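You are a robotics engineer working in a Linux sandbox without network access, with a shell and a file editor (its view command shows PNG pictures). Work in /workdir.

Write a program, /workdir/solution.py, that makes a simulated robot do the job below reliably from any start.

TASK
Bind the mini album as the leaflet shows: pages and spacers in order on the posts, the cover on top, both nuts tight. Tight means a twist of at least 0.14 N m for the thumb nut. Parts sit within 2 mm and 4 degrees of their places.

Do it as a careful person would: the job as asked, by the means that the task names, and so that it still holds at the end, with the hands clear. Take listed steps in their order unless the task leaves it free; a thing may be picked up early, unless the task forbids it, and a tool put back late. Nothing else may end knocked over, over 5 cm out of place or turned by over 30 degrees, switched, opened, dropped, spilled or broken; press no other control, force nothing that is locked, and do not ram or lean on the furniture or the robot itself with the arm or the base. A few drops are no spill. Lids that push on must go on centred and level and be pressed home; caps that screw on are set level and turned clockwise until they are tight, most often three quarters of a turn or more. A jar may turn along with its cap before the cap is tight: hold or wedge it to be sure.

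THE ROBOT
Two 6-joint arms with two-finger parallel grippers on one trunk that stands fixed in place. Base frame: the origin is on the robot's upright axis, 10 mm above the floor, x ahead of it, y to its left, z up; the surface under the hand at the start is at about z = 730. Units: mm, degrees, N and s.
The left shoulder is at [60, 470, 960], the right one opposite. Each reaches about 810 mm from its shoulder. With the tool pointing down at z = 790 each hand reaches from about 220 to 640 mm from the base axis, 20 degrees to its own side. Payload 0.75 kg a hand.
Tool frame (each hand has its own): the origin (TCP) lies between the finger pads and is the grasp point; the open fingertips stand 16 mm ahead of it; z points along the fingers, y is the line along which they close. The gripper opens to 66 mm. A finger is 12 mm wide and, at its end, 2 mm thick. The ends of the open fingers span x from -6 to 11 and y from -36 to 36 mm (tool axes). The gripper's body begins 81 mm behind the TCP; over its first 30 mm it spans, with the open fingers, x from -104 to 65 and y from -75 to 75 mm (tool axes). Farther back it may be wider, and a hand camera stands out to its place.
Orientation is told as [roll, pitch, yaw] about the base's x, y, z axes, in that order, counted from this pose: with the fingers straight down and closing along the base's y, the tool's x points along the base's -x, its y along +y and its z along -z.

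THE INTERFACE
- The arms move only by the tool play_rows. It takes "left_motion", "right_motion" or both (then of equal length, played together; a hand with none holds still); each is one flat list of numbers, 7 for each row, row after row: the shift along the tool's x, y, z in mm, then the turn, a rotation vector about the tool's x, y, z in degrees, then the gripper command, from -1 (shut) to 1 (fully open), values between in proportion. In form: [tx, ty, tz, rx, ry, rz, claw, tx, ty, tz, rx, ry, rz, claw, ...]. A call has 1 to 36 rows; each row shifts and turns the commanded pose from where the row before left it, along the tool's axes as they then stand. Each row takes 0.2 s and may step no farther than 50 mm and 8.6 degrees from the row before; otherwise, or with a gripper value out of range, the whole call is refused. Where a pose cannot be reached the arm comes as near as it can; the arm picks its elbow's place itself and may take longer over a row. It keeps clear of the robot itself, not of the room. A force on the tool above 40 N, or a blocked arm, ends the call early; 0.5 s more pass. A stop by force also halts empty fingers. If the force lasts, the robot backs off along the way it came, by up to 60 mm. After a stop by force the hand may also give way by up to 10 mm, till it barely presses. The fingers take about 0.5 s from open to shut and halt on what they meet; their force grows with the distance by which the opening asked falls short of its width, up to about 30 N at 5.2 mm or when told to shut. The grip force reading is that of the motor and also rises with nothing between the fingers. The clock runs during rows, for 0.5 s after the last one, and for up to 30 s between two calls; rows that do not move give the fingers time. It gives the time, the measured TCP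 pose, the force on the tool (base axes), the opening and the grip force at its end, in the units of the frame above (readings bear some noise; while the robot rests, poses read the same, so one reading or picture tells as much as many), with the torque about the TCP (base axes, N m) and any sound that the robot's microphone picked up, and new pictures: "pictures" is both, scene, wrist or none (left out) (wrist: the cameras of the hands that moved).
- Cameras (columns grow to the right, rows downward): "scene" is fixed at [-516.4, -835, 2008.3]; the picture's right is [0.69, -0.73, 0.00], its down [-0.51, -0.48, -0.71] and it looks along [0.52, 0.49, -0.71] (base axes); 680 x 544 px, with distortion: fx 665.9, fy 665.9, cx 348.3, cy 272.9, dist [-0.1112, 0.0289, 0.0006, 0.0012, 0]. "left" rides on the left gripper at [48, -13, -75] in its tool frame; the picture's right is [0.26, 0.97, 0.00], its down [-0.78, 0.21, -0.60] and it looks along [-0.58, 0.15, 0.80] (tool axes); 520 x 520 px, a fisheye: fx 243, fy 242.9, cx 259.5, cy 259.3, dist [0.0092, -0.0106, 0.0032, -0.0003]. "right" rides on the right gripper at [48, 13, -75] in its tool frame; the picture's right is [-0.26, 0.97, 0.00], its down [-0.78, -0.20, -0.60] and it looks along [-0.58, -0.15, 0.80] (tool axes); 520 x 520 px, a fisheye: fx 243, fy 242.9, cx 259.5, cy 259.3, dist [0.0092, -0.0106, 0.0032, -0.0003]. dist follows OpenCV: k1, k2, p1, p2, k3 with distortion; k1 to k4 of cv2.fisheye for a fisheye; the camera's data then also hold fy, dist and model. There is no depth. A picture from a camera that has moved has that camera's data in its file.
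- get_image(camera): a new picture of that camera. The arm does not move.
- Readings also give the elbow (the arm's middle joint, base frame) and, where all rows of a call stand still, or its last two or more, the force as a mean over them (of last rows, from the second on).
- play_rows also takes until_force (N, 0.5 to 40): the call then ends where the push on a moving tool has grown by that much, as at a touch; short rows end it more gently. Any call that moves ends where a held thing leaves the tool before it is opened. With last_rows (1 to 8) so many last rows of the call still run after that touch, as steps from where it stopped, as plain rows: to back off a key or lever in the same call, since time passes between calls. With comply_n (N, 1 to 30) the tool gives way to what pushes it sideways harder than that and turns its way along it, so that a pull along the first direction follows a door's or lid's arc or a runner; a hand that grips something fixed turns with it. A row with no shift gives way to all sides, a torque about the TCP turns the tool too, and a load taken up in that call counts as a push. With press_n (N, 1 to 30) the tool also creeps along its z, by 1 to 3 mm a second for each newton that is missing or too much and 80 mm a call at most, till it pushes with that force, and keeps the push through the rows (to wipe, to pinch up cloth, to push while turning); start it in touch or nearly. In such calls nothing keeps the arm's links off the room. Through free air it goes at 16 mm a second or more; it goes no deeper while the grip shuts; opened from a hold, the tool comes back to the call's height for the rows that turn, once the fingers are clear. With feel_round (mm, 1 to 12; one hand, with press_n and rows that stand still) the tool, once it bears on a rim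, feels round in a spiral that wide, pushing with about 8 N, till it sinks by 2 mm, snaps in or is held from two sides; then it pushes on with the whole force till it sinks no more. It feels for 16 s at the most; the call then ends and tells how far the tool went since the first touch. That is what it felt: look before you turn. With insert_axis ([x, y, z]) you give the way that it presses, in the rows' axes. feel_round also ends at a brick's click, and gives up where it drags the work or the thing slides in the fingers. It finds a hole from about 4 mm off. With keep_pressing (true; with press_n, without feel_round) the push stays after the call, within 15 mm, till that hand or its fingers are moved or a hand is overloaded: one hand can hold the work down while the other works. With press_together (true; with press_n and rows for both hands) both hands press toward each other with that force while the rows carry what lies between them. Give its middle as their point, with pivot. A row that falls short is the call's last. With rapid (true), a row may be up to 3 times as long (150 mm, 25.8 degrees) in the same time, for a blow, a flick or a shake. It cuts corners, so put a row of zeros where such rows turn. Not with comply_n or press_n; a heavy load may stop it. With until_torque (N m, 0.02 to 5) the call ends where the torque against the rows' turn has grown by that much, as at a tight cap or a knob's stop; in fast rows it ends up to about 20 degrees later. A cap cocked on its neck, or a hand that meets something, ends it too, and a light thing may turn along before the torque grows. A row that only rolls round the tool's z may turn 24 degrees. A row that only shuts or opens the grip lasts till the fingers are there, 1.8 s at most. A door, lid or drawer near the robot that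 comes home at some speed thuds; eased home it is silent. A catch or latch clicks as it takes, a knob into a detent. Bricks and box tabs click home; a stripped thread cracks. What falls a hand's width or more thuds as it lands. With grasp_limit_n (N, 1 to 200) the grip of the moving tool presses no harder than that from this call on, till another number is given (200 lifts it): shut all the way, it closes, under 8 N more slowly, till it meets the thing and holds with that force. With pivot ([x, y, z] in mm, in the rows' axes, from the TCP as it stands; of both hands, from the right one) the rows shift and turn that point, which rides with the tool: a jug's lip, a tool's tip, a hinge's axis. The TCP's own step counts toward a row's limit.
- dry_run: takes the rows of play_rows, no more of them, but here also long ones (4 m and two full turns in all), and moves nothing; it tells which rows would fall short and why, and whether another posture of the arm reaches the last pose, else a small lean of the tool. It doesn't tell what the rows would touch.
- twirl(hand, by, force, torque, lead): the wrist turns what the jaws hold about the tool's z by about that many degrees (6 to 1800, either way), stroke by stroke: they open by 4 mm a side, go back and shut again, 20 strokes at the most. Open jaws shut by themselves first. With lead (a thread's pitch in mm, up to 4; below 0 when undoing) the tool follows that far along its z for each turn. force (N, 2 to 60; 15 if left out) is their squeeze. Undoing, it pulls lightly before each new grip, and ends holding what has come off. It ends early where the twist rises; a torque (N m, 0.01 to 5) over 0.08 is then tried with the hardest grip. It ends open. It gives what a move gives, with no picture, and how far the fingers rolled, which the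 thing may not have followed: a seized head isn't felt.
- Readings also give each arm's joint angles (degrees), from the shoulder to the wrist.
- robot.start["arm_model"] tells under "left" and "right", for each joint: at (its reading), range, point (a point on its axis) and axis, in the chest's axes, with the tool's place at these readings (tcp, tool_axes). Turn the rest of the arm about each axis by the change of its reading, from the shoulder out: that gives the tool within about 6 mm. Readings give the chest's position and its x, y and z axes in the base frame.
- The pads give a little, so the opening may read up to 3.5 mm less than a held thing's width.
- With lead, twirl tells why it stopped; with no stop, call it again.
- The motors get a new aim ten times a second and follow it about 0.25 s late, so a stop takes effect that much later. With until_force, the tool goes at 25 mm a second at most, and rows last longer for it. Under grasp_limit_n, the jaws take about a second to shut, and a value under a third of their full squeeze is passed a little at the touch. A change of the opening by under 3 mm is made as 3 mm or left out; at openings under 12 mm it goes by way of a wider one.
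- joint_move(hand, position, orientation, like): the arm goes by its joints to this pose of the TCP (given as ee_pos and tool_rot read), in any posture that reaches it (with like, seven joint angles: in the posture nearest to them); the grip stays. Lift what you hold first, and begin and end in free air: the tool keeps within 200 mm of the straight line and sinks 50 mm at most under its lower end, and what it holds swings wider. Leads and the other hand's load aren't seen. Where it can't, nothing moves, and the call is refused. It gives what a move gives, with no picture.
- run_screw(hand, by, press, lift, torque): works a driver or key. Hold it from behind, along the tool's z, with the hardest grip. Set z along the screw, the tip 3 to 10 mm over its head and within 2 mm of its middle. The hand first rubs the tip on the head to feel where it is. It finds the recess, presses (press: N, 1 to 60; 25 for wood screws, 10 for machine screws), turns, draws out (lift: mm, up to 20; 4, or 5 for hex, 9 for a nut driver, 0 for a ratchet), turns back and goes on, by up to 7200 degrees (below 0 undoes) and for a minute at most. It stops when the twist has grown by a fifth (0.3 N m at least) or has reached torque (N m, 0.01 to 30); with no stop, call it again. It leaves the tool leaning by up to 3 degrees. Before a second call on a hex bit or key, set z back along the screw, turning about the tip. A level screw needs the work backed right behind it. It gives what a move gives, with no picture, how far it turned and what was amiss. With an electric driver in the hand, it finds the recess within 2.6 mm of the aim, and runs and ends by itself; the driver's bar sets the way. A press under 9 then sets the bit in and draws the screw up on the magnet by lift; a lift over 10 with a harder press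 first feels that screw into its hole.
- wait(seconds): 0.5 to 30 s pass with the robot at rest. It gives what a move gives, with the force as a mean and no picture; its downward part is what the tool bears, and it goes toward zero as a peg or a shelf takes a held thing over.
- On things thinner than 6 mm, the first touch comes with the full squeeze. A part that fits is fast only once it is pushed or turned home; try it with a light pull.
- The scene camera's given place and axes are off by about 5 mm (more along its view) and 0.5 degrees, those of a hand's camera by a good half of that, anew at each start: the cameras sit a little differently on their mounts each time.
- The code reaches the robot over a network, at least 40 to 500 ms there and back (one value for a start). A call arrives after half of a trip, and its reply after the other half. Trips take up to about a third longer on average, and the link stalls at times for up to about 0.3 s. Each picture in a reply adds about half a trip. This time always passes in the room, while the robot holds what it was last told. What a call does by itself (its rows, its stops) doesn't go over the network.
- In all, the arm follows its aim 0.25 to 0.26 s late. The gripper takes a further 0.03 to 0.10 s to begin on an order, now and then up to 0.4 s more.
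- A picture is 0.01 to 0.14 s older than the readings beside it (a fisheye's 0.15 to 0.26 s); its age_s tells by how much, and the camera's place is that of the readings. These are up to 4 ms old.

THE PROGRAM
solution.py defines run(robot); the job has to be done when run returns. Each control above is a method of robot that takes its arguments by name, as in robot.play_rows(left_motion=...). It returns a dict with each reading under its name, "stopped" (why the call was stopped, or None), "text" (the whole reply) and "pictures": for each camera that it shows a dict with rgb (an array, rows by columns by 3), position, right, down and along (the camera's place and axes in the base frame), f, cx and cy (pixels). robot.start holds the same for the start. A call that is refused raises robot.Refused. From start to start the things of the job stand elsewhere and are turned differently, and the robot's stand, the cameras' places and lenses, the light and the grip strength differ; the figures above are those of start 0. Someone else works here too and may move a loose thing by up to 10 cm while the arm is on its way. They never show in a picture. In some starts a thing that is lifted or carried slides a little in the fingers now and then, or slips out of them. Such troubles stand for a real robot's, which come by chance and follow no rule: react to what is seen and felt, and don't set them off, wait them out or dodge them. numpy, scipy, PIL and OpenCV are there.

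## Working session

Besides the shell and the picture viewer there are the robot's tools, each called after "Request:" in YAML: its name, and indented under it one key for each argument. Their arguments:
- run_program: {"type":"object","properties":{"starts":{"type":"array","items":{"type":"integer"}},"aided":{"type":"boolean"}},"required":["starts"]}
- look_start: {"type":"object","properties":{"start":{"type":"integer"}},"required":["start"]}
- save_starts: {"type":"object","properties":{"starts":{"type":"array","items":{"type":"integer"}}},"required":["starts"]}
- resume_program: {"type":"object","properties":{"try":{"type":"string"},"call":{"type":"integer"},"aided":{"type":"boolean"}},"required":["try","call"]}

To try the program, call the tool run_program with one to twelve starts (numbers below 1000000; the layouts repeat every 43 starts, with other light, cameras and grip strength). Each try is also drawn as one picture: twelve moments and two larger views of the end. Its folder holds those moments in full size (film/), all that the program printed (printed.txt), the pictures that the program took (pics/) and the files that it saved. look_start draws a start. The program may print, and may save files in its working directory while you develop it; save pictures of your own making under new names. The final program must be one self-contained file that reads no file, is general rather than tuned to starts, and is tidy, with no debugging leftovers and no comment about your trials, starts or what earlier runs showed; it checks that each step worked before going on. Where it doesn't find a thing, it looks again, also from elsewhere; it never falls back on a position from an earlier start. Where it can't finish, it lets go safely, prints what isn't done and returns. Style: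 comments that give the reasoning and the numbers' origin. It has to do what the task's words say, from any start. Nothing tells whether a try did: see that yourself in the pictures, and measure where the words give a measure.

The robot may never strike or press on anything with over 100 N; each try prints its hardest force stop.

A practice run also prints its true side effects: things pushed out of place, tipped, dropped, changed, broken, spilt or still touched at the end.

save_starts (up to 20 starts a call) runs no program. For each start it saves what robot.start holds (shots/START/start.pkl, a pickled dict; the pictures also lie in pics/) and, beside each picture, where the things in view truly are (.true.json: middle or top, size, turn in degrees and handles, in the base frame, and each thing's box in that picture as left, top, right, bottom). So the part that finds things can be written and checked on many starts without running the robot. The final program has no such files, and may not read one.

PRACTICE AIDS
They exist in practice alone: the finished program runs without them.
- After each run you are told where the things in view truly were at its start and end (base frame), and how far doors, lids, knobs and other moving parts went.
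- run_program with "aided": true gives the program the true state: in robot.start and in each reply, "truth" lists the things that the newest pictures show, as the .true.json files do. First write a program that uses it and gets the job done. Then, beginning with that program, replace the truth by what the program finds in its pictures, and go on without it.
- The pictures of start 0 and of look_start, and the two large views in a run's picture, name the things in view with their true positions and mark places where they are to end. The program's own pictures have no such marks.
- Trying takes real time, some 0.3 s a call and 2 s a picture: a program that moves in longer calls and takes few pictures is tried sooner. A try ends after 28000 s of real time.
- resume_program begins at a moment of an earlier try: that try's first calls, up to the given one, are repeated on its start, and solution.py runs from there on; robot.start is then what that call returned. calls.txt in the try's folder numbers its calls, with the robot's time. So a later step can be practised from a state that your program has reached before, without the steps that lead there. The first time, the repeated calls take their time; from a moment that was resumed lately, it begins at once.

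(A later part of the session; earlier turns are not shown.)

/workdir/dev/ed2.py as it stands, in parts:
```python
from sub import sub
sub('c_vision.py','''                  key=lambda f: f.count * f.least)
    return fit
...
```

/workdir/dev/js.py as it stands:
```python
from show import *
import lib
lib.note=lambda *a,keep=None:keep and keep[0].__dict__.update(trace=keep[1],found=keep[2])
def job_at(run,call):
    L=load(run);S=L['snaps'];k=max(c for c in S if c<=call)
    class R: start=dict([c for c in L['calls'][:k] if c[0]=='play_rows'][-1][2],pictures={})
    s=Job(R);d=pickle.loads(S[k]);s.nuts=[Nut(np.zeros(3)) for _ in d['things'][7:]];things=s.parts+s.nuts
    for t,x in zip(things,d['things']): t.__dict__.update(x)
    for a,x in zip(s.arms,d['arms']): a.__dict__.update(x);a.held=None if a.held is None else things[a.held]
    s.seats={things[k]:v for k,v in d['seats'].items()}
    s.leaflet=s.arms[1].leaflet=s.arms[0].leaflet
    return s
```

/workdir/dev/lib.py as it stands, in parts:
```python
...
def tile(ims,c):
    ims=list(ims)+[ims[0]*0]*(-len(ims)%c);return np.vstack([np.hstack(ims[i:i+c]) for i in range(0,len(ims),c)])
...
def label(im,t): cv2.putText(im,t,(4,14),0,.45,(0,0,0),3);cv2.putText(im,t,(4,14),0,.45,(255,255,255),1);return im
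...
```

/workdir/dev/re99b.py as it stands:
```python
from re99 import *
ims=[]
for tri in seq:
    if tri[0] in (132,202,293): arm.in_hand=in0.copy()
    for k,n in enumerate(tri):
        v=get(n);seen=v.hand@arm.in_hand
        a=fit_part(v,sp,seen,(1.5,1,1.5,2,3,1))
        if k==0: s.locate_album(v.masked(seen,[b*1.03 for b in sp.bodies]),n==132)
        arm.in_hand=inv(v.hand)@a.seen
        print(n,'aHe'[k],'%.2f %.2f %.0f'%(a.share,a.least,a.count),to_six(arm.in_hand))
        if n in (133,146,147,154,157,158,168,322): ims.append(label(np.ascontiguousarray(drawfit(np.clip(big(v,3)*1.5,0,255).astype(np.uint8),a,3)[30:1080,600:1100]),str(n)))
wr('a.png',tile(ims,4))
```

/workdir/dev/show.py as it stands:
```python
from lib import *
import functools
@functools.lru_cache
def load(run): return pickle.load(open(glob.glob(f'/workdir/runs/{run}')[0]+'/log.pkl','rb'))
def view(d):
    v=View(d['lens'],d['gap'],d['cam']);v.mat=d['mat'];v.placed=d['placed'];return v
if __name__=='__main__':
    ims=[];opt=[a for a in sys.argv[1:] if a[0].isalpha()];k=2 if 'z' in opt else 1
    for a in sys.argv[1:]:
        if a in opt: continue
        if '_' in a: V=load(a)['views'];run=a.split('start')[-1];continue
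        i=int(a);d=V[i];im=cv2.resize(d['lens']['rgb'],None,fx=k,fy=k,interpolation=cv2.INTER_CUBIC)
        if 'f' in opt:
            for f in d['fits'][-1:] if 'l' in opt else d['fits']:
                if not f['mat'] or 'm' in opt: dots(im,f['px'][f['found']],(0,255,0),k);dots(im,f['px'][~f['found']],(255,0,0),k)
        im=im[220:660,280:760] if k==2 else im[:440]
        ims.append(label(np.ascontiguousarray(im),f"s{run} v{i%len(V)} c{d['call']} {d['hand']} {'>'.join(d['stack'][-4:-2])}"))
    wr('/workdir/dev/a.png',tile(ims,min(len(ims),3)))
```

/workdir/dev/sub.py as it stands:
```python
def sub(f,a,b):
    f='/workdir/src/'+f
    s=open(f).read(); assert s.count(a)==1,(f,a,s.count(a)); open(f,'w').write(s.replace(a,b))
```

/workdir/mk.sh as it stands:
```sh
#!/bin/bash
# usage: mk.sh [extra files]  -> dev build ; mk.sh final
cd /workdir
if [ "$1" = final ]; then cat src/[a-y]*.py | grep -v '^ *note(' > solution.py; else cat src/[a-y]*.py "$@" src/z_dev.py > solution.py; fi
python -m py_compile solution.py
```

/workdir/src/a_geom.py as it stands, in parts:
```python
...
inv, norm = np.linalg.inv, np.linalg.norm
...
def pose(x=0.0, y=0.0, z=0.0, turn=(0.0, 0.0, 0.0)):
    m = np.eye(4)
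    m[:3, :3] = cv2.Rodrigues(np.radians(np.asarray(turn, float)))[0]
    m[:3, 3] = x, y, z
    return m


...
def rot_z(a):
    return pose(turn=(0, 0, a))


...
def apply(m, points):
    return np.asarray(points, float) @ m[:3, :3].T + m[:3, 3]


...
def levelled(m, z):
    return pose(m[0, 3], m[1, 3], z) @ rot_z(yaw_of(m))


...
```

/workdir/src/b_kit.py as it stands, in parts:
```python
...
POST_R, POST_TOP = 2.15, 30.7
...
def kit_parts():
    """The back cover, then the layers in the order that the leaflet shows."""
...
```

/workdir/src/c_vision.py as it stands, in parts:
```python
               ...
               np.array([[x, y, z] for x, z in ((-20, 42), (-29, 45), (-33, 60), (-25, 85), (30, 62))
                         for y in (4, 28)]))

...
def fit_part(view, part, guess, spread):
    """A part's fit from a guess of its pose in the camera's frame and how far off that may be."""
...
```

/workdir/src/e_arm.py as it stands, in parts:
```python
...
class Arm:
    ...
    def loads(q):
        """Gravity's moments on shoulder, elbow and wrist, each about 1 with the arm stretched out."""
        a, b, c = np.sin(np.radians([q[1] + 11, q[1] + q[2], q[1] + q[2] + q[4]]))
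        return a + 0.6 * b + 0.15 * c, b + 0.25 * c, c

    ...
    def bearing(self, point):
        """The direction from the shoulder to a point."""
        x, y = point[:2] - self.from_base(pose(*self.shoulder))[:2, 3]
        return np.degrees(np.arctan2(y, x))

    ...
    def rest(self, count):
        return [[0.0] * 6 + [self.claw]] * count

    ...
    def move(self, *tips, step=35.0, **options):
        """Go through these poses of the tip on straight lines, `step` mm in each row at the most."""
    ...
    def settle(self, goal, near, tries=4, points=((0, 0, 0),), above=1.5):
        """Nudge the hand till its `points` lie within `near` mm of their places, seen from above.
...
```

View /workdir/dev/a.png

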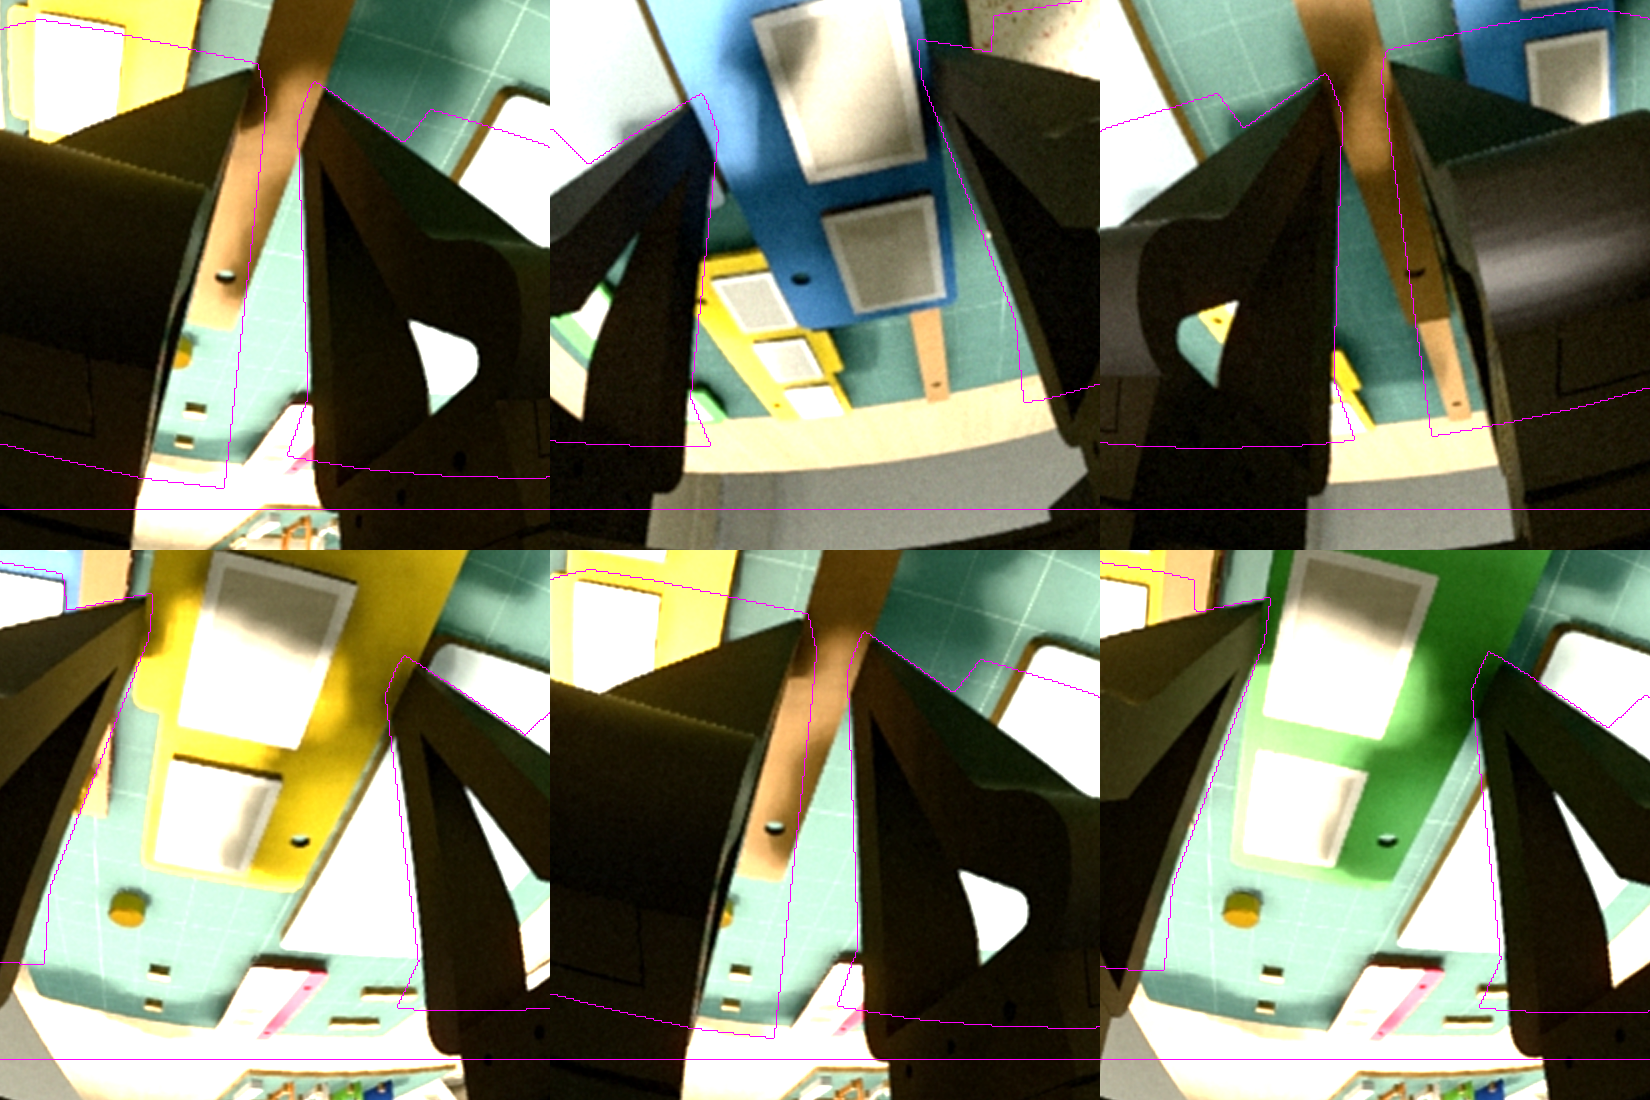

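```bash
cd /workdir/dev; cp -r ../src ../dev/src_b; python - <<'E'
from sub import sub
sub('c_vision.py','for y in (4, 28)','for y in (7, 28)')
E
cat > re99c.py <<'E'
from re99 import *
ims=[]
def ov(v,t):
    im=np.clip(big(v,1)*1.6,0,255).astype(np.uint8)
    cv2.drawContours(im,cv2.findContours(v.clear,cv2.RETR_LIST,cv2.CHAIN_APPROX_NONE)[0],-1,(255,0,255),1);return label(cv2.resize(np.ascontiguousarray(im[170:450,120:400]),None,fx=1.4,fy=1.4),t)
for run in ('070_start99','066_start33'):
  for h in ('left','right'):
    for g in (0,12,19,34,48):
        d=min((d for d in load(run)['views'] if d['hand']==h),key=lambda d:abs(d['gap']-g));ims.append(ov(view(d),f"{h} {d['gap']}"))
wr('a.png',tile(ims,5))
E
python re99b.py; python re99c.py
```

```text
132 a 0.81 0.77 74 [-4.42 -0.11  2.52 -0.84  0.03  0.06]
133 H 0.82 0.79 75 [-4.35 -0.09  2.57 -0.89  0.18  0.1 ]
143 e 0.85 0.81 77 [-4.39 -0.07  3.19 -0.51  1.36  0.09]
146 a 0.80 0.79 73 [-4.4  -0.12  3.19 -1.07  1.15  0.09]
147 H 0.79 0.77 72 [-4.32 -0.1   3.32 -0.83  1.3   0.14]
154 e 0.79 0.77 72 [-4.44 -0.1   3.49 -0.5   4.17  0.14]
157 a 0.82 0.82 75 [-4.42 -0.16  3.43 -0.85  4.18  0.11]
158 H 0.77 0.75 70 [-4.41 -0.08  3.71 -0.92  4.22  0.16]
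164 e 0.81 0.80 74 [-4.42 -0.22  4.05 -1.68  6.77  0.16]
167 a 0.80 0.79 72 [-4.49 -0.19  3.76 -1.28  7.02  0.19]
168 H 0.77 0.75 69 [-4.36 -0.22  4.2  -1.05  6.88  0.16]
173 e 0.82 0.80 73 [-4.44 -0.19  4.3  -1.19  7.45  0.16]
175 a 0.83 0.79 74 [-4.43 -0.25  4.05 -1.39  7.49  0.14]
176 H 0.81 0.77 72 [-4.4  -0.21  4.24 -1.24  7.47  0.15]
186 e 0.82 0.79 74 [-4.35 -0.21  4.37 -1.25  7.57  0.14]
202 a 0.80 0.78 74 [-2.96 -0.08  3.73  0.44 -0.24 -0.  ]
203 H 0.82 0.79 75 [-2.94 -0.06  3.73 -0.21 -0.18  0.03]
215 e 0.81 0.80 74 [-2.93 -0.08  4.43 -0.56  1.72  0.05]
217 a 0.83 0.82 76 [-2.92 -0.16  4.41 -0.92  1.72  0.02]
218 H 0.76 0.75 69 [-2.95 -0.05  4.47  1.57  1.69 -0.  ]
229 e 0.79 0.77 72 [-2.97 -0.08  5.1   1.08  4.75 -0.04]
231 a 0.79 0.78 72 [-2.94 -0.08  4.99  0.64  4.57 -0.03]
232 H 0.80 0.78 73 [-2.91 -0.05  5.19  0.65  4.66  0.06]
243 e 0.80 0.79 73 [-2.92 -0.09  5.17 -0.08  4.72  0.04]
245 a 0.80 0.79 73 [-2.94 -0.11  4.99 -0.42  4.66  0.05]
246 H 0.79 0.77 72 [-2.92 -0.18  5.25 -2.18  4.72  0.15]
255 e 0.82 0.81 75 [-2.97 -0.1   5.17 -1.81  4.69  0.1 ]
257 a 0.83 0.82 76 [-2.95 -0.16  5.08 -1.67  4.7   0.09]
258 H 0.75 0.71 68 [-2.92 -0.17  5.2  -0.56  4.75  0.05]
264 e 0.77 0.75 69 [-2.96 -0.18  5.61 -0.52  8.54  0.23]
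293 a 0.83 0.80 76 [-1.59 -0.14 -0.13 -1.4  -0.08  0.07]
294 H 0.82 0.80 75 [-1.59 -0.08  0.02 -0.72 -0.09  0.07]
306 e 0.79 0.77 73 [-1.69 -0.06 -0.91 -0.09  1.79  0.03]
308 a 0.79 0.78 73 [-1.71 -0.13 -0.96 -1.1   1.8   0.03]
309 H 0.79 0.78 73 [-1.67 -0.08 -0.8  -0.72  1.9   0.08]
319 e 0.78 0.76 72 [-1.71 -0.09 -0.31 -1.66  4.31  0.09]
321 a 0.81 0.80 75 [-1.88 -0.17 -1.62 -1.69  4.46  0.09]
322 H 0.78 0.76 72 [-1.95 -0.07 -1.52 -0.81  4.46  0.08]
327 e 0.79 0.78 72 [-1.95 -0.01 -1.42 -0.06  5.45  0.09]
```

View /workdir/dev/a.png

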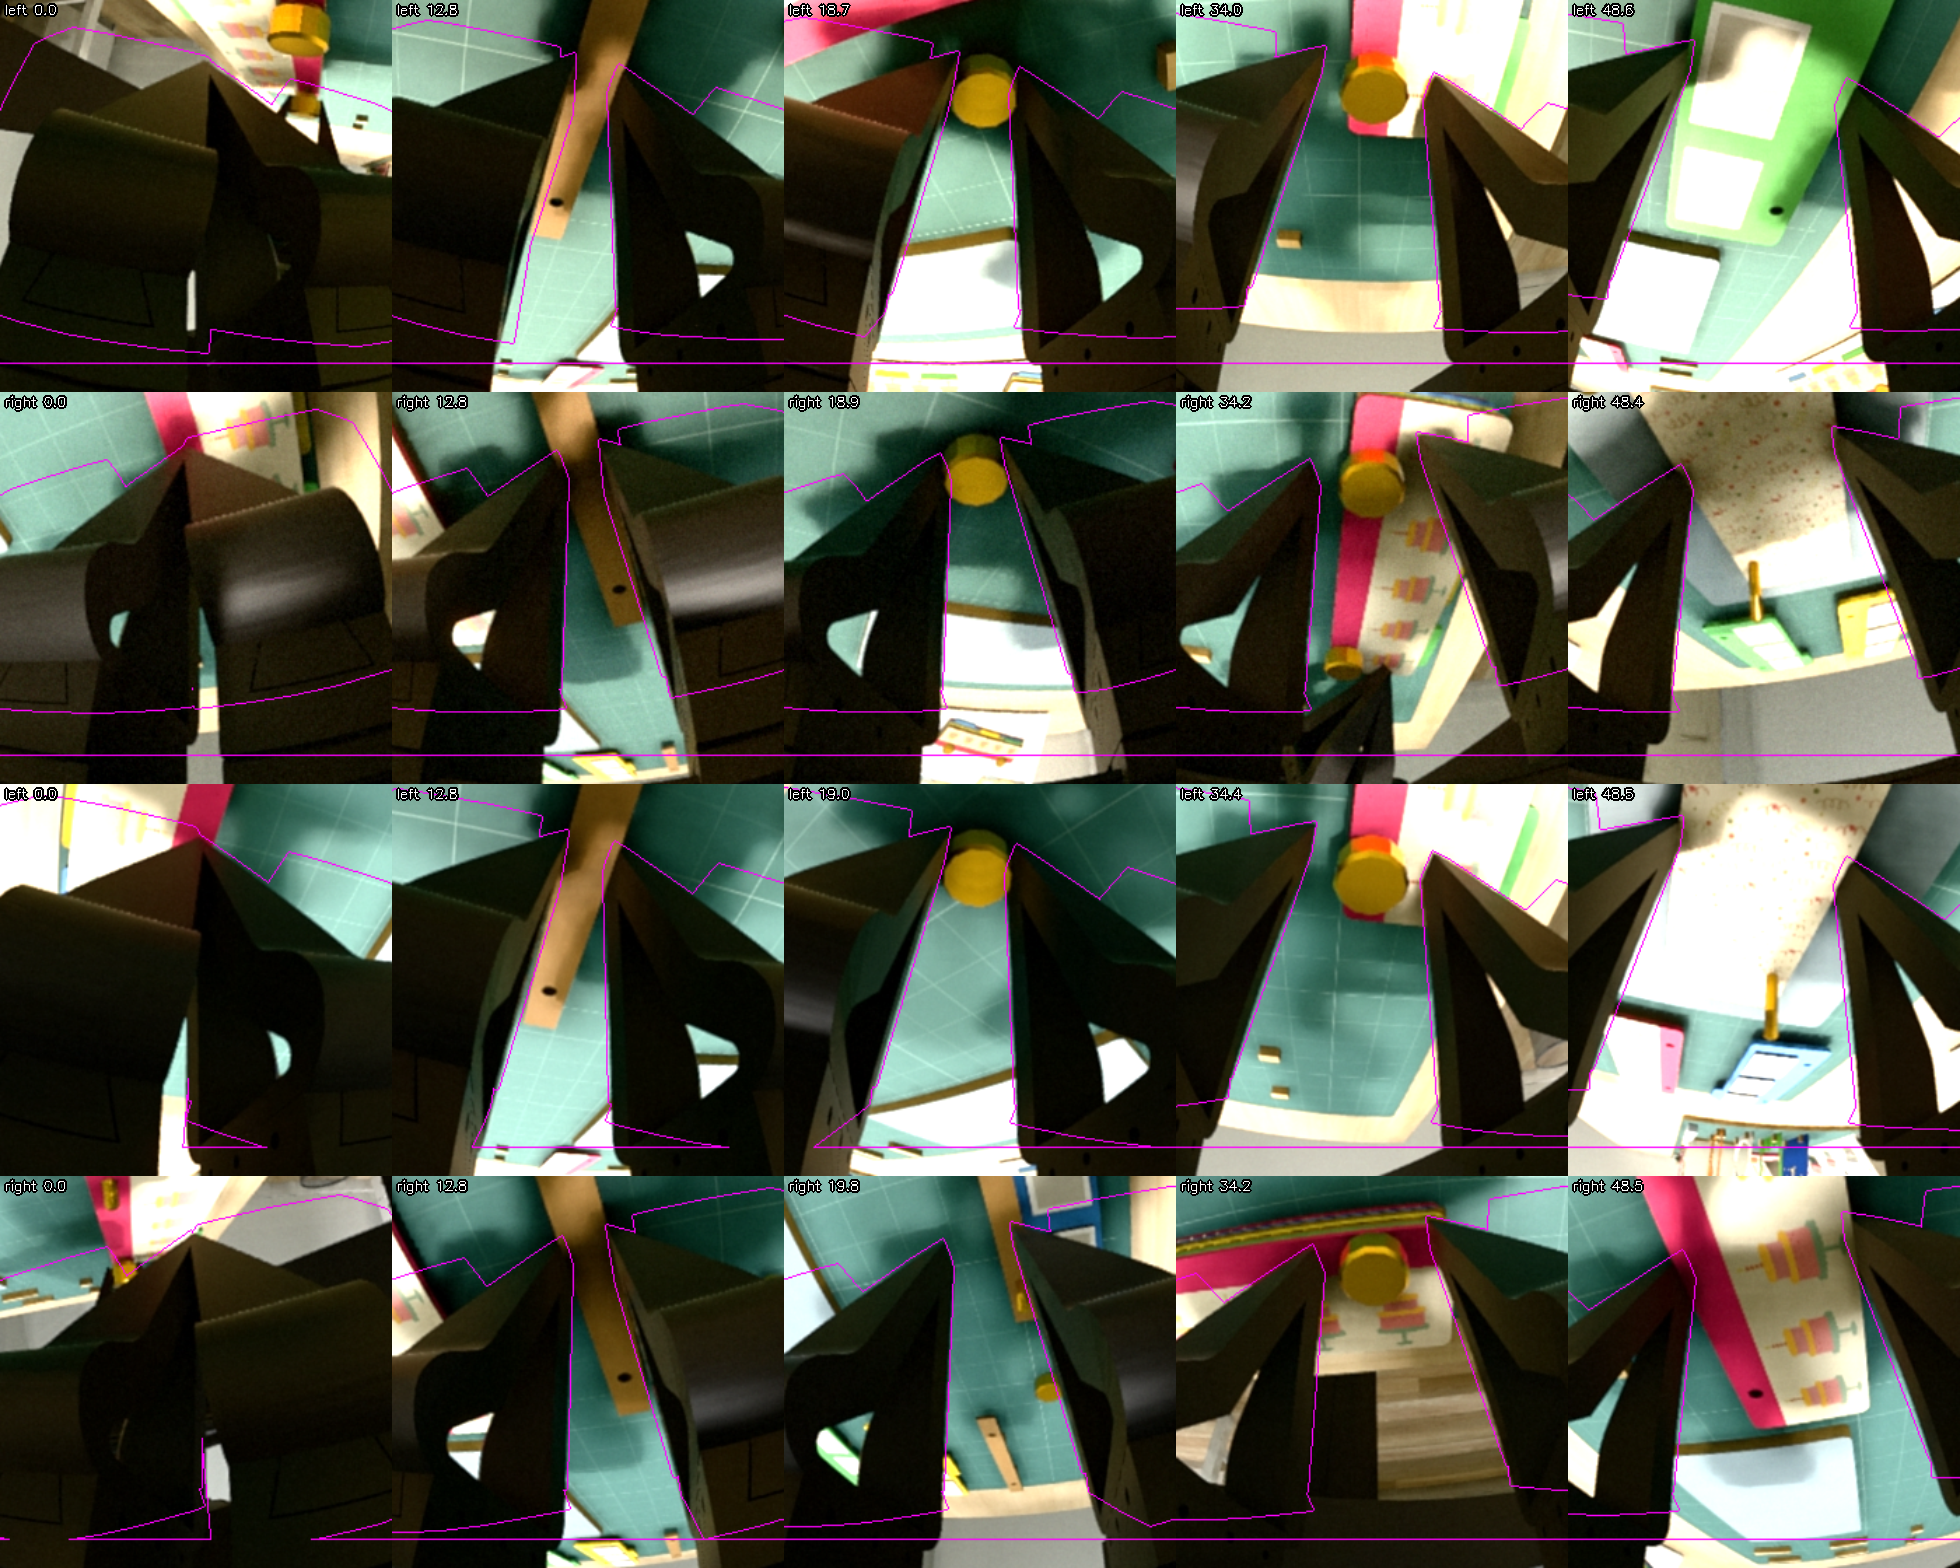

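```bash
cd /workdir/dev; cat > hm.py <<'E'
from js import *
import lib
new=lib.FINGER_BODY;old=(new[0],np.where((new[1]==7)&(np.arange(3)==1),4,new[1]))
sp=kit_parts()[2];res={0:[],1:[]};q={0:[],1:[]}
for f in sorted(glob.glob('/workdir/runs/0[5-7]*/log.pkl'))[-70:]:
    L=pickle.load(open(f,'rb'));V=L['views']
    for k,b in L['snaps'].items():
        d=pickle.loads(b)
        for a in d['arms']:
            if a['held'] in (2,4):
                vs=[v for v in V if k<v['call']<=k+3 and 'thread' in v['stack']][:2]
                if len(vs)<2 or not 10<vs[1]['gap']<15: continue
                for j,body in enumerate((old,new)):
                    lib.FINGER_BODY=body;g=a['in_hand'];out=[]
                    for v in vs:
                        w=view(v);ft=fit_part(w,sp,w.hand@g,(1.5,1,1.5,2,3,1));g=inv(w.hand)@ft.seen;out.append(apply(g,sp.holes));q[j].append((ft.share,ft.least))
                    res[j].append(abs(out[1]-out[0]).max(0))
for j in (0,1):
    r=np.array(res[j]);print('old new'.split()[j],len(r),'hole jump xyz: median',np.median(r,0),'90%',np.percentile(r,90,0),'max',r.max(0),'share/least 5%',np.percentile(q[j],5,0),'min',np.min(q[j],0))
E
python hm.py; cd ..; grep -h "plan .* spacer" runs/0[5-7]*/notes.txt | python3 -c "
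import sys,re
n=f=0
for l in sys.stdin:
    a=re.findall(r'array\(\[(.*?)\]\)',l)
    if len(a)==2:
        g=[float(x) for x in a[1].split(',')]
        if g[2]>30: n+=1;f+=abs(g[5])>90
print('spacer plans',n,'flipped',f)"; sed -n 100,140p src/h_bind.py
```

```text
old 118 hole jump xyz: median [0.04 0.09 0.3 ] 90% [0.1  0.29 1.11] max [0.21 0.68 2.1 ] share/least 5% [0.77 0.73] min [0.67 0.64]
new 118 hole jump xyz: median [0.03 0.05 0.12] 90% [0.09 0.17 0.75] max [0.23 0.5  1.87] share/least 5% [0.77 0.72] min [0.63 0.62]
spacer plans 134 flipped 4
        return True

    def thread(self, arm, seat, holes, aside, entry):
        """Get the held thing's holes onto the posts, by more than `entry` mm.

        A layer hides the posts when over them, so they are measured from `aside`.  The holes catch
        from 1 mm off, which is about the arm's scatter; dithering under a light push does the rest.
        """
        def tip(height):
            return self.back.pose @ levelled(seat, POST_TOP + height) @ inv(arm.in_hand)

        def heights():
            return apply(inv(self.back.pose) @ arm.tip @ arm.in_hand, holes)[:, 2] - POST_TOP

        taken, taken_at = arm.in_hand, arm.taken_at
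        for _ in range(5):
            for height in (24, 50):
                arm.travel(arm.drawn_in(pose(*self.back.pose[:3, :3] @ aside) @ tip(height)), picture=True)
                if self.locate_album(self.look(arm)):
                    break
            else:
                raise Trouble("the album is not where it was")
            arm.taken_at = taken_at
            arm.move(tip(22), tip(13), step=20, picture=True)
            self.look(arm)
            if arm.held in self.nuts:
                if abs(arm.in_hand - taken)[0, 3] > 1.5:       # then it may be askew, too
                    raise Trouble("the nut slid in the fingers")
                arm.taken_at = tip(-NUT_ENTRY)                 # once caught it would lift the album, so it stays here
            arm.move(tip(3), step=5)
            arm.settle(tip(2), 1.5, 2, apply(arm.in_hand, holes), above=4)
            note('  hover', to_six(inv(tip(0) @ arm.in_hand) @ arm.tip @ arm.in_hand))
            self.work_down(arm, heights().mean() + 3.7)
            self.look(arm)
            note(' peck', heights(), to_six(inv(tip(0) @ arm.in_hand) @ arm.held.pose))
            if heights().max() < -entry:
                self.set_album(pose(*(arm.held.pose - self.back.pose @ seat)[:3, 3]) @ self.back.pose)
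                return
            arm.move(raised(arm.tip, 10 - heights().min()), step=6)
        arm.taken_at = taken_at
        raise Trouble(f"the {arm.held.name} did not go onto its place")
```

```bash
cd /workdir/dev; python - <<'E'
from sub import sub
sub('h_bind.py','''dithering under a light push does the rest.
        """
        def tip(height):
            return self.back.pose @ levelled(seat, POST_TOP + height) @ inv(arm.in_hand)
''','''dithering under a light push does the rest.
        That push makes the soft arm creep away from its shoulder, so after a miss it starts `short`.
        """
        def tip(height, short=0.0):
            over = self.back.pose @ levelled(seat, POST_TOP + height) @ inv(arm.in_hand)
            return pose(*-short * rot_z(arm.bearing(over[:3, 3]))[:3, 0]) @ over
''')
sub('h_bind.py','''        for _ in range(5):
            for height in (24, 50):''','''        for short in (0, 0.5, 1.5, 2.5, 0):
            for height in (24, 50):''')
sub('h_bind.py','''            arm.move(tip(3), step=5)
            arm.settle(tip(2), 1.5''','''            arm.move(tip(3, short), step=5)
            arm.settle(tip(2, short), 1.5''')
E
cd ..; grep -n -A5 "def bearing" src/e_arm.py; diff -r dev/src_b src; ./mk.sh && echo built
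```

```text
140:    def bearing(self, point):
141-        """The direction from the shoulder to a point."""
142-        x, y = point[:2] - self.from_base(pose(*self.shoulder))[:2, 3]
143-        return np.degrees(np.arctan2(y, x))
144-
145-    def stretch(self, points):
diff -r dev/src_b/c_vision.py src/c_vision.py
10c10
<                          for y in (4, 28)]))
---
>                          for y in (7, 28)]))
diff -r dev/src_b/h_bind.py src/h_bind.py
106a107
>         That push makes the soft arm creep away from its shoulder, so after a miss it starts `short`.
108,109c109,111
<         def tip(height):
<             return self.back.pose @ levelled(seat, POST_TOP + height) @ inv(arm.in_hand)
---
>         def tip(height, short=0.0):
>             over = self.back.pose @ levelled(seat, POST_TOP + height) @ inv(arm.in_hand)
>             return pose(*-short * rot_z(arm.bearing(over[:3, 3]))[:3, 0]) @ over
115c117
<         for _ in range(5):
---
>         for short in (0, 0.5, 1.5, 2.5, 0):
129,130c131,132
<             arm.move(tip(3), step=5)
<             arm.settle(tip(2), 1.5, 2, apply(arm.in_hand, holes), above=4)
---
>             arm.move(tip(3, short), step=5)
>             arm.settle(tip(2, short), 1.5, 2, apply(arm.in_hand, holes), above=4)
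built
```

Request:
run_program:
  starts: [99,113,74,87,89,90,92,93]

```text
start 99: the program ran to its end; ended at 692 s after 310 calls; force stops 0; side effects: none; picture: runs/071_start99/film.png
truly, at the start (base frame, mm): album back cover middle [513.0, -50.0, 772.0], turned -82.0 degrees; album page middle [587.0, -247.0, 760.0], turned -82.0 degrees; spacer strip middle [367.0, 137.0, 758.0], turned -82.0 degrees; album page middle [442.0, 147.0, 760.0], turned -82.0 degrees; spacer strip middle [422.0, -269.0, 758.0], turned -82.0 degrees; album page middle [532.0, 160.0, 758.0], turned -82.0 degrees; album front cover middle [501.0, -258.0, 758.0], turned -82.0 degrees; thumb nut middle [324.0, -147.0, 755.0], turned 135.0 degrees; thumb nut middle [669.0, -148.0, 746.0], turned 143.0 degrees; album project board middle [454.0, -58.0, 748.0], turned -82.0 degrees
truly, at the end (base frame, mm): album back cover middle [317.0, -14.0, 764.0], turned -86.0 degrees; album page middle [313.0, -15.0, 755.0], turned -86.0 degrees; spacer strip middle [334.0, -13.0, 762.0], turned -86.0 degrees; album page middle [313.0, -14.0, 761.0], turned -86.0 degrees; spacer strip middle [334.0, -13.0, 756.0], turned -86.0 degrees; album page middle [313.0, -15.0, 765.0], turned -86.0 degrees; album front cover middle [317.0, -14.0, 768.0], turned -86.0 degrees; thumb nut middle [339.0, -68.0, 776.0], turned -173.0 degrees; thumb nut middle [331.0, 42.0, 776.0], turned 73.0 degrees; battery light bar middle [620.0, -624.0, 757.0], turned -82.0 degrees; tree layer middle [666.0, -618.0, 799.0], turned -82.0 degrees; album project board middle [454.0, -58.0, 748.0], turned -82.0 degrees; scalloped mount middle [714.0, -611.0, 799.0], turned -82.0 degrees
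The album is bound and both nuts are tight.

start 113: the program ran to its end; ended at 700 s after 325 calls; force stops 0; side effects: none; picture: runs/071_start113/film.png
truly, at the start (base frame, mm): album back cover middle [340.0, 195.0, 754.0], turned -90.0 degrees; album page middle [548.0, -239.0, 750.0], turned -95.0 degrees; spacer strip middle [419.0, 184.0, 749.0], turned -95.0 degrees; album page middle [495.0, 177.0, 750.0], turned -95.0 degrees; spacer strip middle [382.0, -224.0, 749.0], turned -95.0 degrees; album page middle [585.0, 169.0, 749.0], turned -95.0 degrees; album front cover middle [462.0, -231.0, 749.0], turned -95.0 degrees; thumb nut middle [375.0, 61.0, 746.0], turned 142.0 degrees; thumb nut middle [606.0, -226.0, 746.0], turned 172.0 degrees; album project board middle [460.0, -25.0, 739.0], turned -95.0 degrees
truly, at the end (base frame, mm): album back cover middle [346.0, 8.0, 754.0], turned -99.0 degrees; album page middle [342.0, 9.0, 745.0], turned -99.0 degrees; album page middle [342.0, 9.0, 751.0], turned -99.0 degrees; album page middle [343.0, 9.0, 756.0], turned -99.0 degrees; album front cover middle [346.0, 8.0, 759.0], turned -99.0 degrees; thumb nut middle [372.0, 60.0, 767.0], turned 112.0 degrees; thumb nut middle [355.0, -49.0, 767.0], turned -109.0 degrees; battery light bar middle [518.0, -615.0, 747.0], turned -93.0 degrees; tree layer middle [564.0, -618.0, 789.0], turned -93.0 degrees; scalloped mount middle [612.0, -620.0, 789.0], turned -93.0 degrees; grass layer middle [663.0, -623.0, 789.0], turned -93.0 degrees; album project board middle [461.0, -25.0, 739.0], turned -95.0 degrees
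Trying again: a nut is not where it was.
Trying again: a nut is not where it was.
The album is bound and both nuts are tight.

start 74: the program ran to its end; ended at 800 s after 358 calls; force stops 0; side effects: none; picture: runs/071_start74/film.png
truly, at the start (base frame, mm): album back cover middle [553.0, -44.0, 773.0], turned -100.0 degrees; album page middle [561.0, -254.0, 761.0], turned -100.0 degrees; spacer strip middle [472.0, 180.0, 760.0], turned -100.0 degrees; album page middle [547.0, 166.0, 761.0], turned -100.0 degrees; spacer strip middle [398.0, -224.0, 760.0], turned -100.0 degrees; album page middle [636.0, 150.0, 760.0], turned -100.0 degrees; album front cover middle [476.0, -238.0, 760.0], turned -100.0 degrees; thumb nut middle [322.0, -200.0, 757.0], turned -124.0 degrees; thumb nut middle [377.0, 103.0, 757.0], turned -138.0 degrees; album project board middle [494.0, -33.0, 750.0], turned -100.0 degrees
truly, at the end (base frame, mm): album back cover middle [377.0, -4.0, 765.0], turned -103.0 degrees; album page middle [374.0, -4.0, 756.0], turned -103.0 degrees; spacer strip middle [395.0, -8.0, 764.0], turned -103.0 degrees; album page middle [374.0, -4.0, 762.0], turned -103.0 degrees; spacer strip middle [395.0, -9.0, 758.0], turned -103.0 degrees; album page middle [374.0, -4.0, 767.0], turned -103.0 degrees; album front cover middle [377.0, -5.0, 770.0], turned -102.0 degrees; thumb nut middle [382.0, -62.0, 778.0], turned -82.0 degrees; thumb nut middle [406.0, 46.0, 778.0], turned -166.0 degrees; tree layer middle [467.0, -625.0, 800.0], turned -100.0 degrees; battery light bar middle [422.0, -617.0, 758.0], turned -100.0 degrees; scalloped mount middle [515.0, -634.0, 800.0], turned -100.0 degrees; grass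 layer middle [565.0, -643.0, 800.0], turned -100.0 degrees; sky layer middle [609.0, -651.0, 800.0], turned -100.0 degrees; album project board middle [494.0, -33.0, 750.0], turned -100.0 degrees
Trying again: the left arm was stopped (stopped in row 5 (left hand): the held thing left the tool).
Trying again: the first spacer is not seen in the fingers.
Trying again: the first spacer is not seen in the fingers.
The album is bound and both nuts are tight.

start 87: the program ran to its end; ended at 655 s after 300 calls; force stops 0; side effects: none; picture: runs/071_start87/film.png
truly, at the start (base frame, mm): album back cover middle [490.0, -10.0, 780.0], turned -101.0 degrees; album page middle [495.0, -220.0, 768.0], turned -101.0 degrees; spacer strip middle [413.0, 215.0, 766.0], turned -101.0 degrees; album page middle [488.0, 200.0, 768.0], turned -101.0 degrees; spacer strip middle [332.0, -187.0, 766.0], turned -101.0 degrees; album page middle [576.0, 182.0, 766.0], turned -101.0 degrees; album front cover middle [410.0, -203.0, 766.0], turned -101.0 degrees; thumb nut middle [298.0, 67.0, 763.0], turned 42.0 degrees; thumb nut middle [616.0, 93.0, 763.0], turned -81.0 degrees; album project board middle [431.0, 2.0, 756.0], turned -101.0 degrees
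truly, at the end (base frame, mm): album page middle [336.0, 6.0, 762.0], turned -108.0 degrees; album page middle [336.0, 6.0, 769.0], turned -108.0 degrees; album page middle [336.0, 6.0, 773.0], turned -108.0 degrees; album front cover middle [339.0, 4.0, 776.0], turned -108.0 degrees; thumb nut middle [339.0, -54.0, 784.0], turned 88.0 degrees; thumb nut middle [374.0, 51.0, 784.0], turned -86.0 degrees; tree layer middle [484.0, -589.0, 806.0], turned -97.0 degrees; battery light bar middle [438.0, -583.0, 764.0], turned -97.0 degrees; scalloped mount middle [532.0, -595.0, 807.0], turned -97.0 degrees; grass layer middle [582.0, -601.0, 807.0], turned -97.0 degrees; sky layer middle [627.0, -607.0, 806.0], turned -97.0 degrees; album project board middle [431.0, 2.0, 756.0], turned -101.0 degrees
Trying again: the right arm was stopped (stopped in row 5 (right hand): the held thing left the tool).
The album is bound and both nuts are tight.

start 89: the program ran to its end; ended at 672 s after 335 calls; force stops 0; side effects: none; picture: runs/071_start89/film.png
truly, at the start (base frame, mm): album back cover middle [454.0, 16.0, 773.0], turned -98.0 degrees; album page middle [471.0, -193.0, 761.0], turned -98.0 degrees; spacer strip middle [363.0, 236.0, 760.0], turned -98.0 degrees; album page middle [439.0, 225.0, 761.0], turned -98.0 degrees; spacer strip middle [306.0, -170.0, 760.0], turned -98.0 degrees; album page middle [528.0, 213.0, 760.0], turned -98.0 degrees; album front cover middle [386.0, -181.0, 760.0], turned -98.0 degrees; thumb nut middle [261.0, -69.0, 757.0], turned -134.0 degrees; thumb nut middle [527.0, -195.0, 757.0], turned -22.0 degrees; album project board middle [394.0, 25.0, 750.0], turned -98.0 degrees
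truly, at the end (base frame, mm): album back cover middle [273.0, 16.0, 765.0], turned -102.0 degrees; album page middle [270.0, 16.0, 756.0], turned -102.0 degrees; album page middle [269.0, 16.0, 762.0], turned -102.0 degrees; album page middle [270.0, 17.0, 767.0], turned -102.0 degrees; album front cover middle [273.0, 16.0, 770.0], turned -102.0 degrees; thumb nut middle [303.0, 66.0, 778.0], turned 167.0 degrees; thumb nut middle [279.0, -41.0, 778.0], turned -4.0 degrees; tree layer middle [455.0, -580.0, 800.0], turned -98.0 degrees; battery light bar middle [409.0, -573.0, 758.0], turned -98.0 degrees; scalloped mount middle [503.0, -586.0, 800.0], turned -98.0 degrees; grass layer middle [553.0, -593.0, 800.0], turned -98.0 degrees; sky layer middle [598.0, -600.0, 800.0], turned -98.0 degrees; album project board middle [394.0, 25.0, 750.0], turned -98.0 degrees; light box case middle [451.0, -786.0, 803.0], turned -98.0 degrees
The album is bound and both nuts are tight.

start 90: the program ran to its end; ended at 883 s after 351 calls; force stops 0; side effects: none; picture: runs/071_start90/film.png
truly, at the start (base frame, mm): album back cover middle [488.0, 19.0, 769.0], turned -76.0 degrees; album page middle [585.0, -167.0, 757.0], turned -76.0 degrees; spacer strip middle [321.0, 188.0, 755.0], turned -76.0 degrees; album page middle [395.0, 207.0, 757.0], turned -76.0 degrees; spacer strip middle [423.0, -209.0, 755.0], turned -76.0 degrees; album page middle [482.0, 230.0, 755.0], turned -76.0 degrees; album front cover middle [501.0, -189.0, 755.0], turned -76.0 degrees; thumb nut middle [316.0, -126.0, 753.0], turned -164.0 degrees; thumb nut middle [339.0, -161.0, 753.0], turned 20.0 degrees; album project board middle [430.0, 5.0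, 745.0], turned -76.0 degrees
truly, at the end (base frame, mm): album back cover middle [309.0, -2.0, 761.0], turned -78.0 degrees; album page middle [306.0, -2.0, 752.0], turned -79.0 degrees; spacer strip middle [327.0, 2.0, 759.0], turned -78.0 degrees; album page middle [306.0, -3.0, 758.0], turned -78.0 degrees; spacer strip middle [327.0, 2.0, 753.0], turned 102.0 degrees; album page middle [306.0, -2.0, 763.0], turned -78.0 degrees; album front cover middle [310.0, -2.0, 766.0], turned -78.0 degrees; thumb nut middle [316.0, 55.0, 774.0], turned -179.0 degrees; thumb nut middle [338.0, -52.0, 774.0], turned 87.0 degrees; battery light bar middle [653.0, -542.0, 754.0], turned -76.0 degrees; tree layer middle [698.0, -531.0, 796.0], turned -76.0 degrees
Trying again: the first spacer is not seen in the fingers.
Trying again: the first spacer is not seen in the fingers.
Trying again: the first spacer is not seen in the fingers.
Trying again: the first spacer is not where it was.
Trying again: the first spacer is not seen in the fingers.
The album is bound and both nuts are tight.

start 92: the program ran to its end; ended at 814 s after 390 calls; force stops 0; side effects: none; picture: runs/071_start92/film.png
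truly, at the start (base frame, mm): album back cover middle [484.0, 33.0, 768.0], turned -98.0 degrees; album page middle [500.0, -177.0, 756.0], turned -98.0 degrees; spacer strip middle [395.0, 253.0, 754.0], turned -98.0 degrees; album page middle [471.0, 242.0, 756.0], turned -98.0 degrees; spacer strip middle [335.0, -153.0, 754.0], turned -98.0 degrees; album page middle [560.0, 229.0, 754.0], turned -98.0 degrees; album front cover middle [414.0, -164.0, 754.0], turned -98.0 degrees; thumb nut middle [567.0, -115.0, 752.0], turned 98.0 degrees; thumb nut middle [630.0, 220.0, 745.0], turned -79.0 degrees; album project board middle [424.0, 42.0, 744.0], turned -98.0 degrees
truly, at the end (base frame, mm): album back cover middle [284.0, -1.0, 760.0], turned -103.0 degrees; album page middle [281.0, -1.0, 751.0], turned -103.0 degrees; spacer strip middle [302.0, -6.0, 758.0], turned -103.0 degrees; album page middle [280.0, -1.0, 757.0], turned -103.0 degrees; spacer strip middle [301.0, -6.0, 752.0], turned -103.0 degrees; album page middle [280.0, -1.0, 762.0], turned -103.0 degrees; album front cover middle [284.0, -2.0, 764.0], turned -103.0 degrees; thumb nut middle [289.0, -59.0, 773.0], turned 151.0 degrees; thumb nut middle [314.0, 48.0, 773.0], turned -142.0 degrees; tree layer middle [464.0, -556.0, 795.0], turned -98.0 degrees; battery light bar middle [418.0, -549.0, 753.0], turned -98.0 degrees; scalloped mount middle [511.0, -562.0, 795.0], turned -98.0 degrees; grass layer middle [562.0, -570.0, 795.0], turned -98.0 degrees; sky layer middle [606.0, -576.0, 795.0], turned -98.0 degrees; album project board middle [424.0, 42.0, 744.0], turned -98.0 degrees; light box case middle [458.0, -762.0, 798.0], turned -98.0 degrees
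Trying again: the left arm was stopped (stopped in row 4 (left hand): the held thing left the tool).
Trying again: a nut is not where it was.
The album is bound and both nuts are tight.

start 93: the program ran to its end; ended at 708 s after 286 calls; force stops 0; side effects: none; picture: runs/071_start93/film.png
truly, at the start (base frame, mm): album back cover middle [434.0, -70.0, 762.0], turned -97.0 degrees; album page middle [455.0, -279.0, 750.0], turned -97.0 degrees; spacer strip middle [339.0, 148.0, 749.0], turned -97.0 degrees; album page middle [415.0, 138.0, 750.0], turned -97.0 degrees; spacer strip middle [290.0, -259.0, 749.0], turned -97.0 degrees; album page middle [504.0, 128.0, 749.0], turned -97.0 degrees; album front cover middle [369.0, -269.0, 749.0], turned -97.0 degrees; thumb nut middle [299.0, 17.0, 746.0], turned -86.0 degrees; thumb nut middle [316.0, -152.0, 746.0], turned 158.0 degrees; album project board middle [374.0, -63.0, 739.0], turned -97.0 degrees; tree layer middle [451.0, -649.0, 789.0], turned -96.0 degrees; scalloped mount middle [498.0, -653.0, 789.0], turned -96.0 degrees; battery light bar middle [404.0, -644.0, 747.0], turned -96.0 degrees; grass layer middle [549.0, -658.0, 789.0], turned -96.0 degrees; sky layer middle [594.0, -663.0, 789.0], turned -96.0 degrees
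truly, at the end (base frame, mm): album back cover middle [256.0, -32.0, 754.0], turned -97.0 degrees; album page middle [252.0, -32.0, 745.0], turned -97.0 degrees; spacer strip middle [274.0, -33.0, 752.0], turned -97.0 degrees; album page middle [252.0, -31.0, 751.0], turned -97.0 degrees; spacer strip middle [274.0, -33.0, 746.0], turned -97.0 degrees; album page middle [252.0, -31.0, 756.0], turned -97.0 degrees; album front cover middle [256.0, -32.0, 759.0], turned -97.0 degrees; thumb nut middle [280.0, 21.0, 767.0], turned -111.0 degrees; thumb nut middle [267.0, -88.0, 767.0], turned -175.0 degrees; tree layer middle [451.0, -649.0, 789.0], turned -96.0 degrees; battery light bar middle [404.0, -644.0, 747.0], turned -96.0 degrees; scalloped mount middle [498.0, -653.0, 789.0], turned -96.0 degrees; grass layer middle [549.0, -658.0, 789.0], turned -96.0 degrees; album project board middle [374.0, -63.0, 739.0], turned -97.0 degrees; sky layer middle [594.0, -663.0, 789.0], turned -96.0 degrees
The album is bound and both nuts are tight.
```

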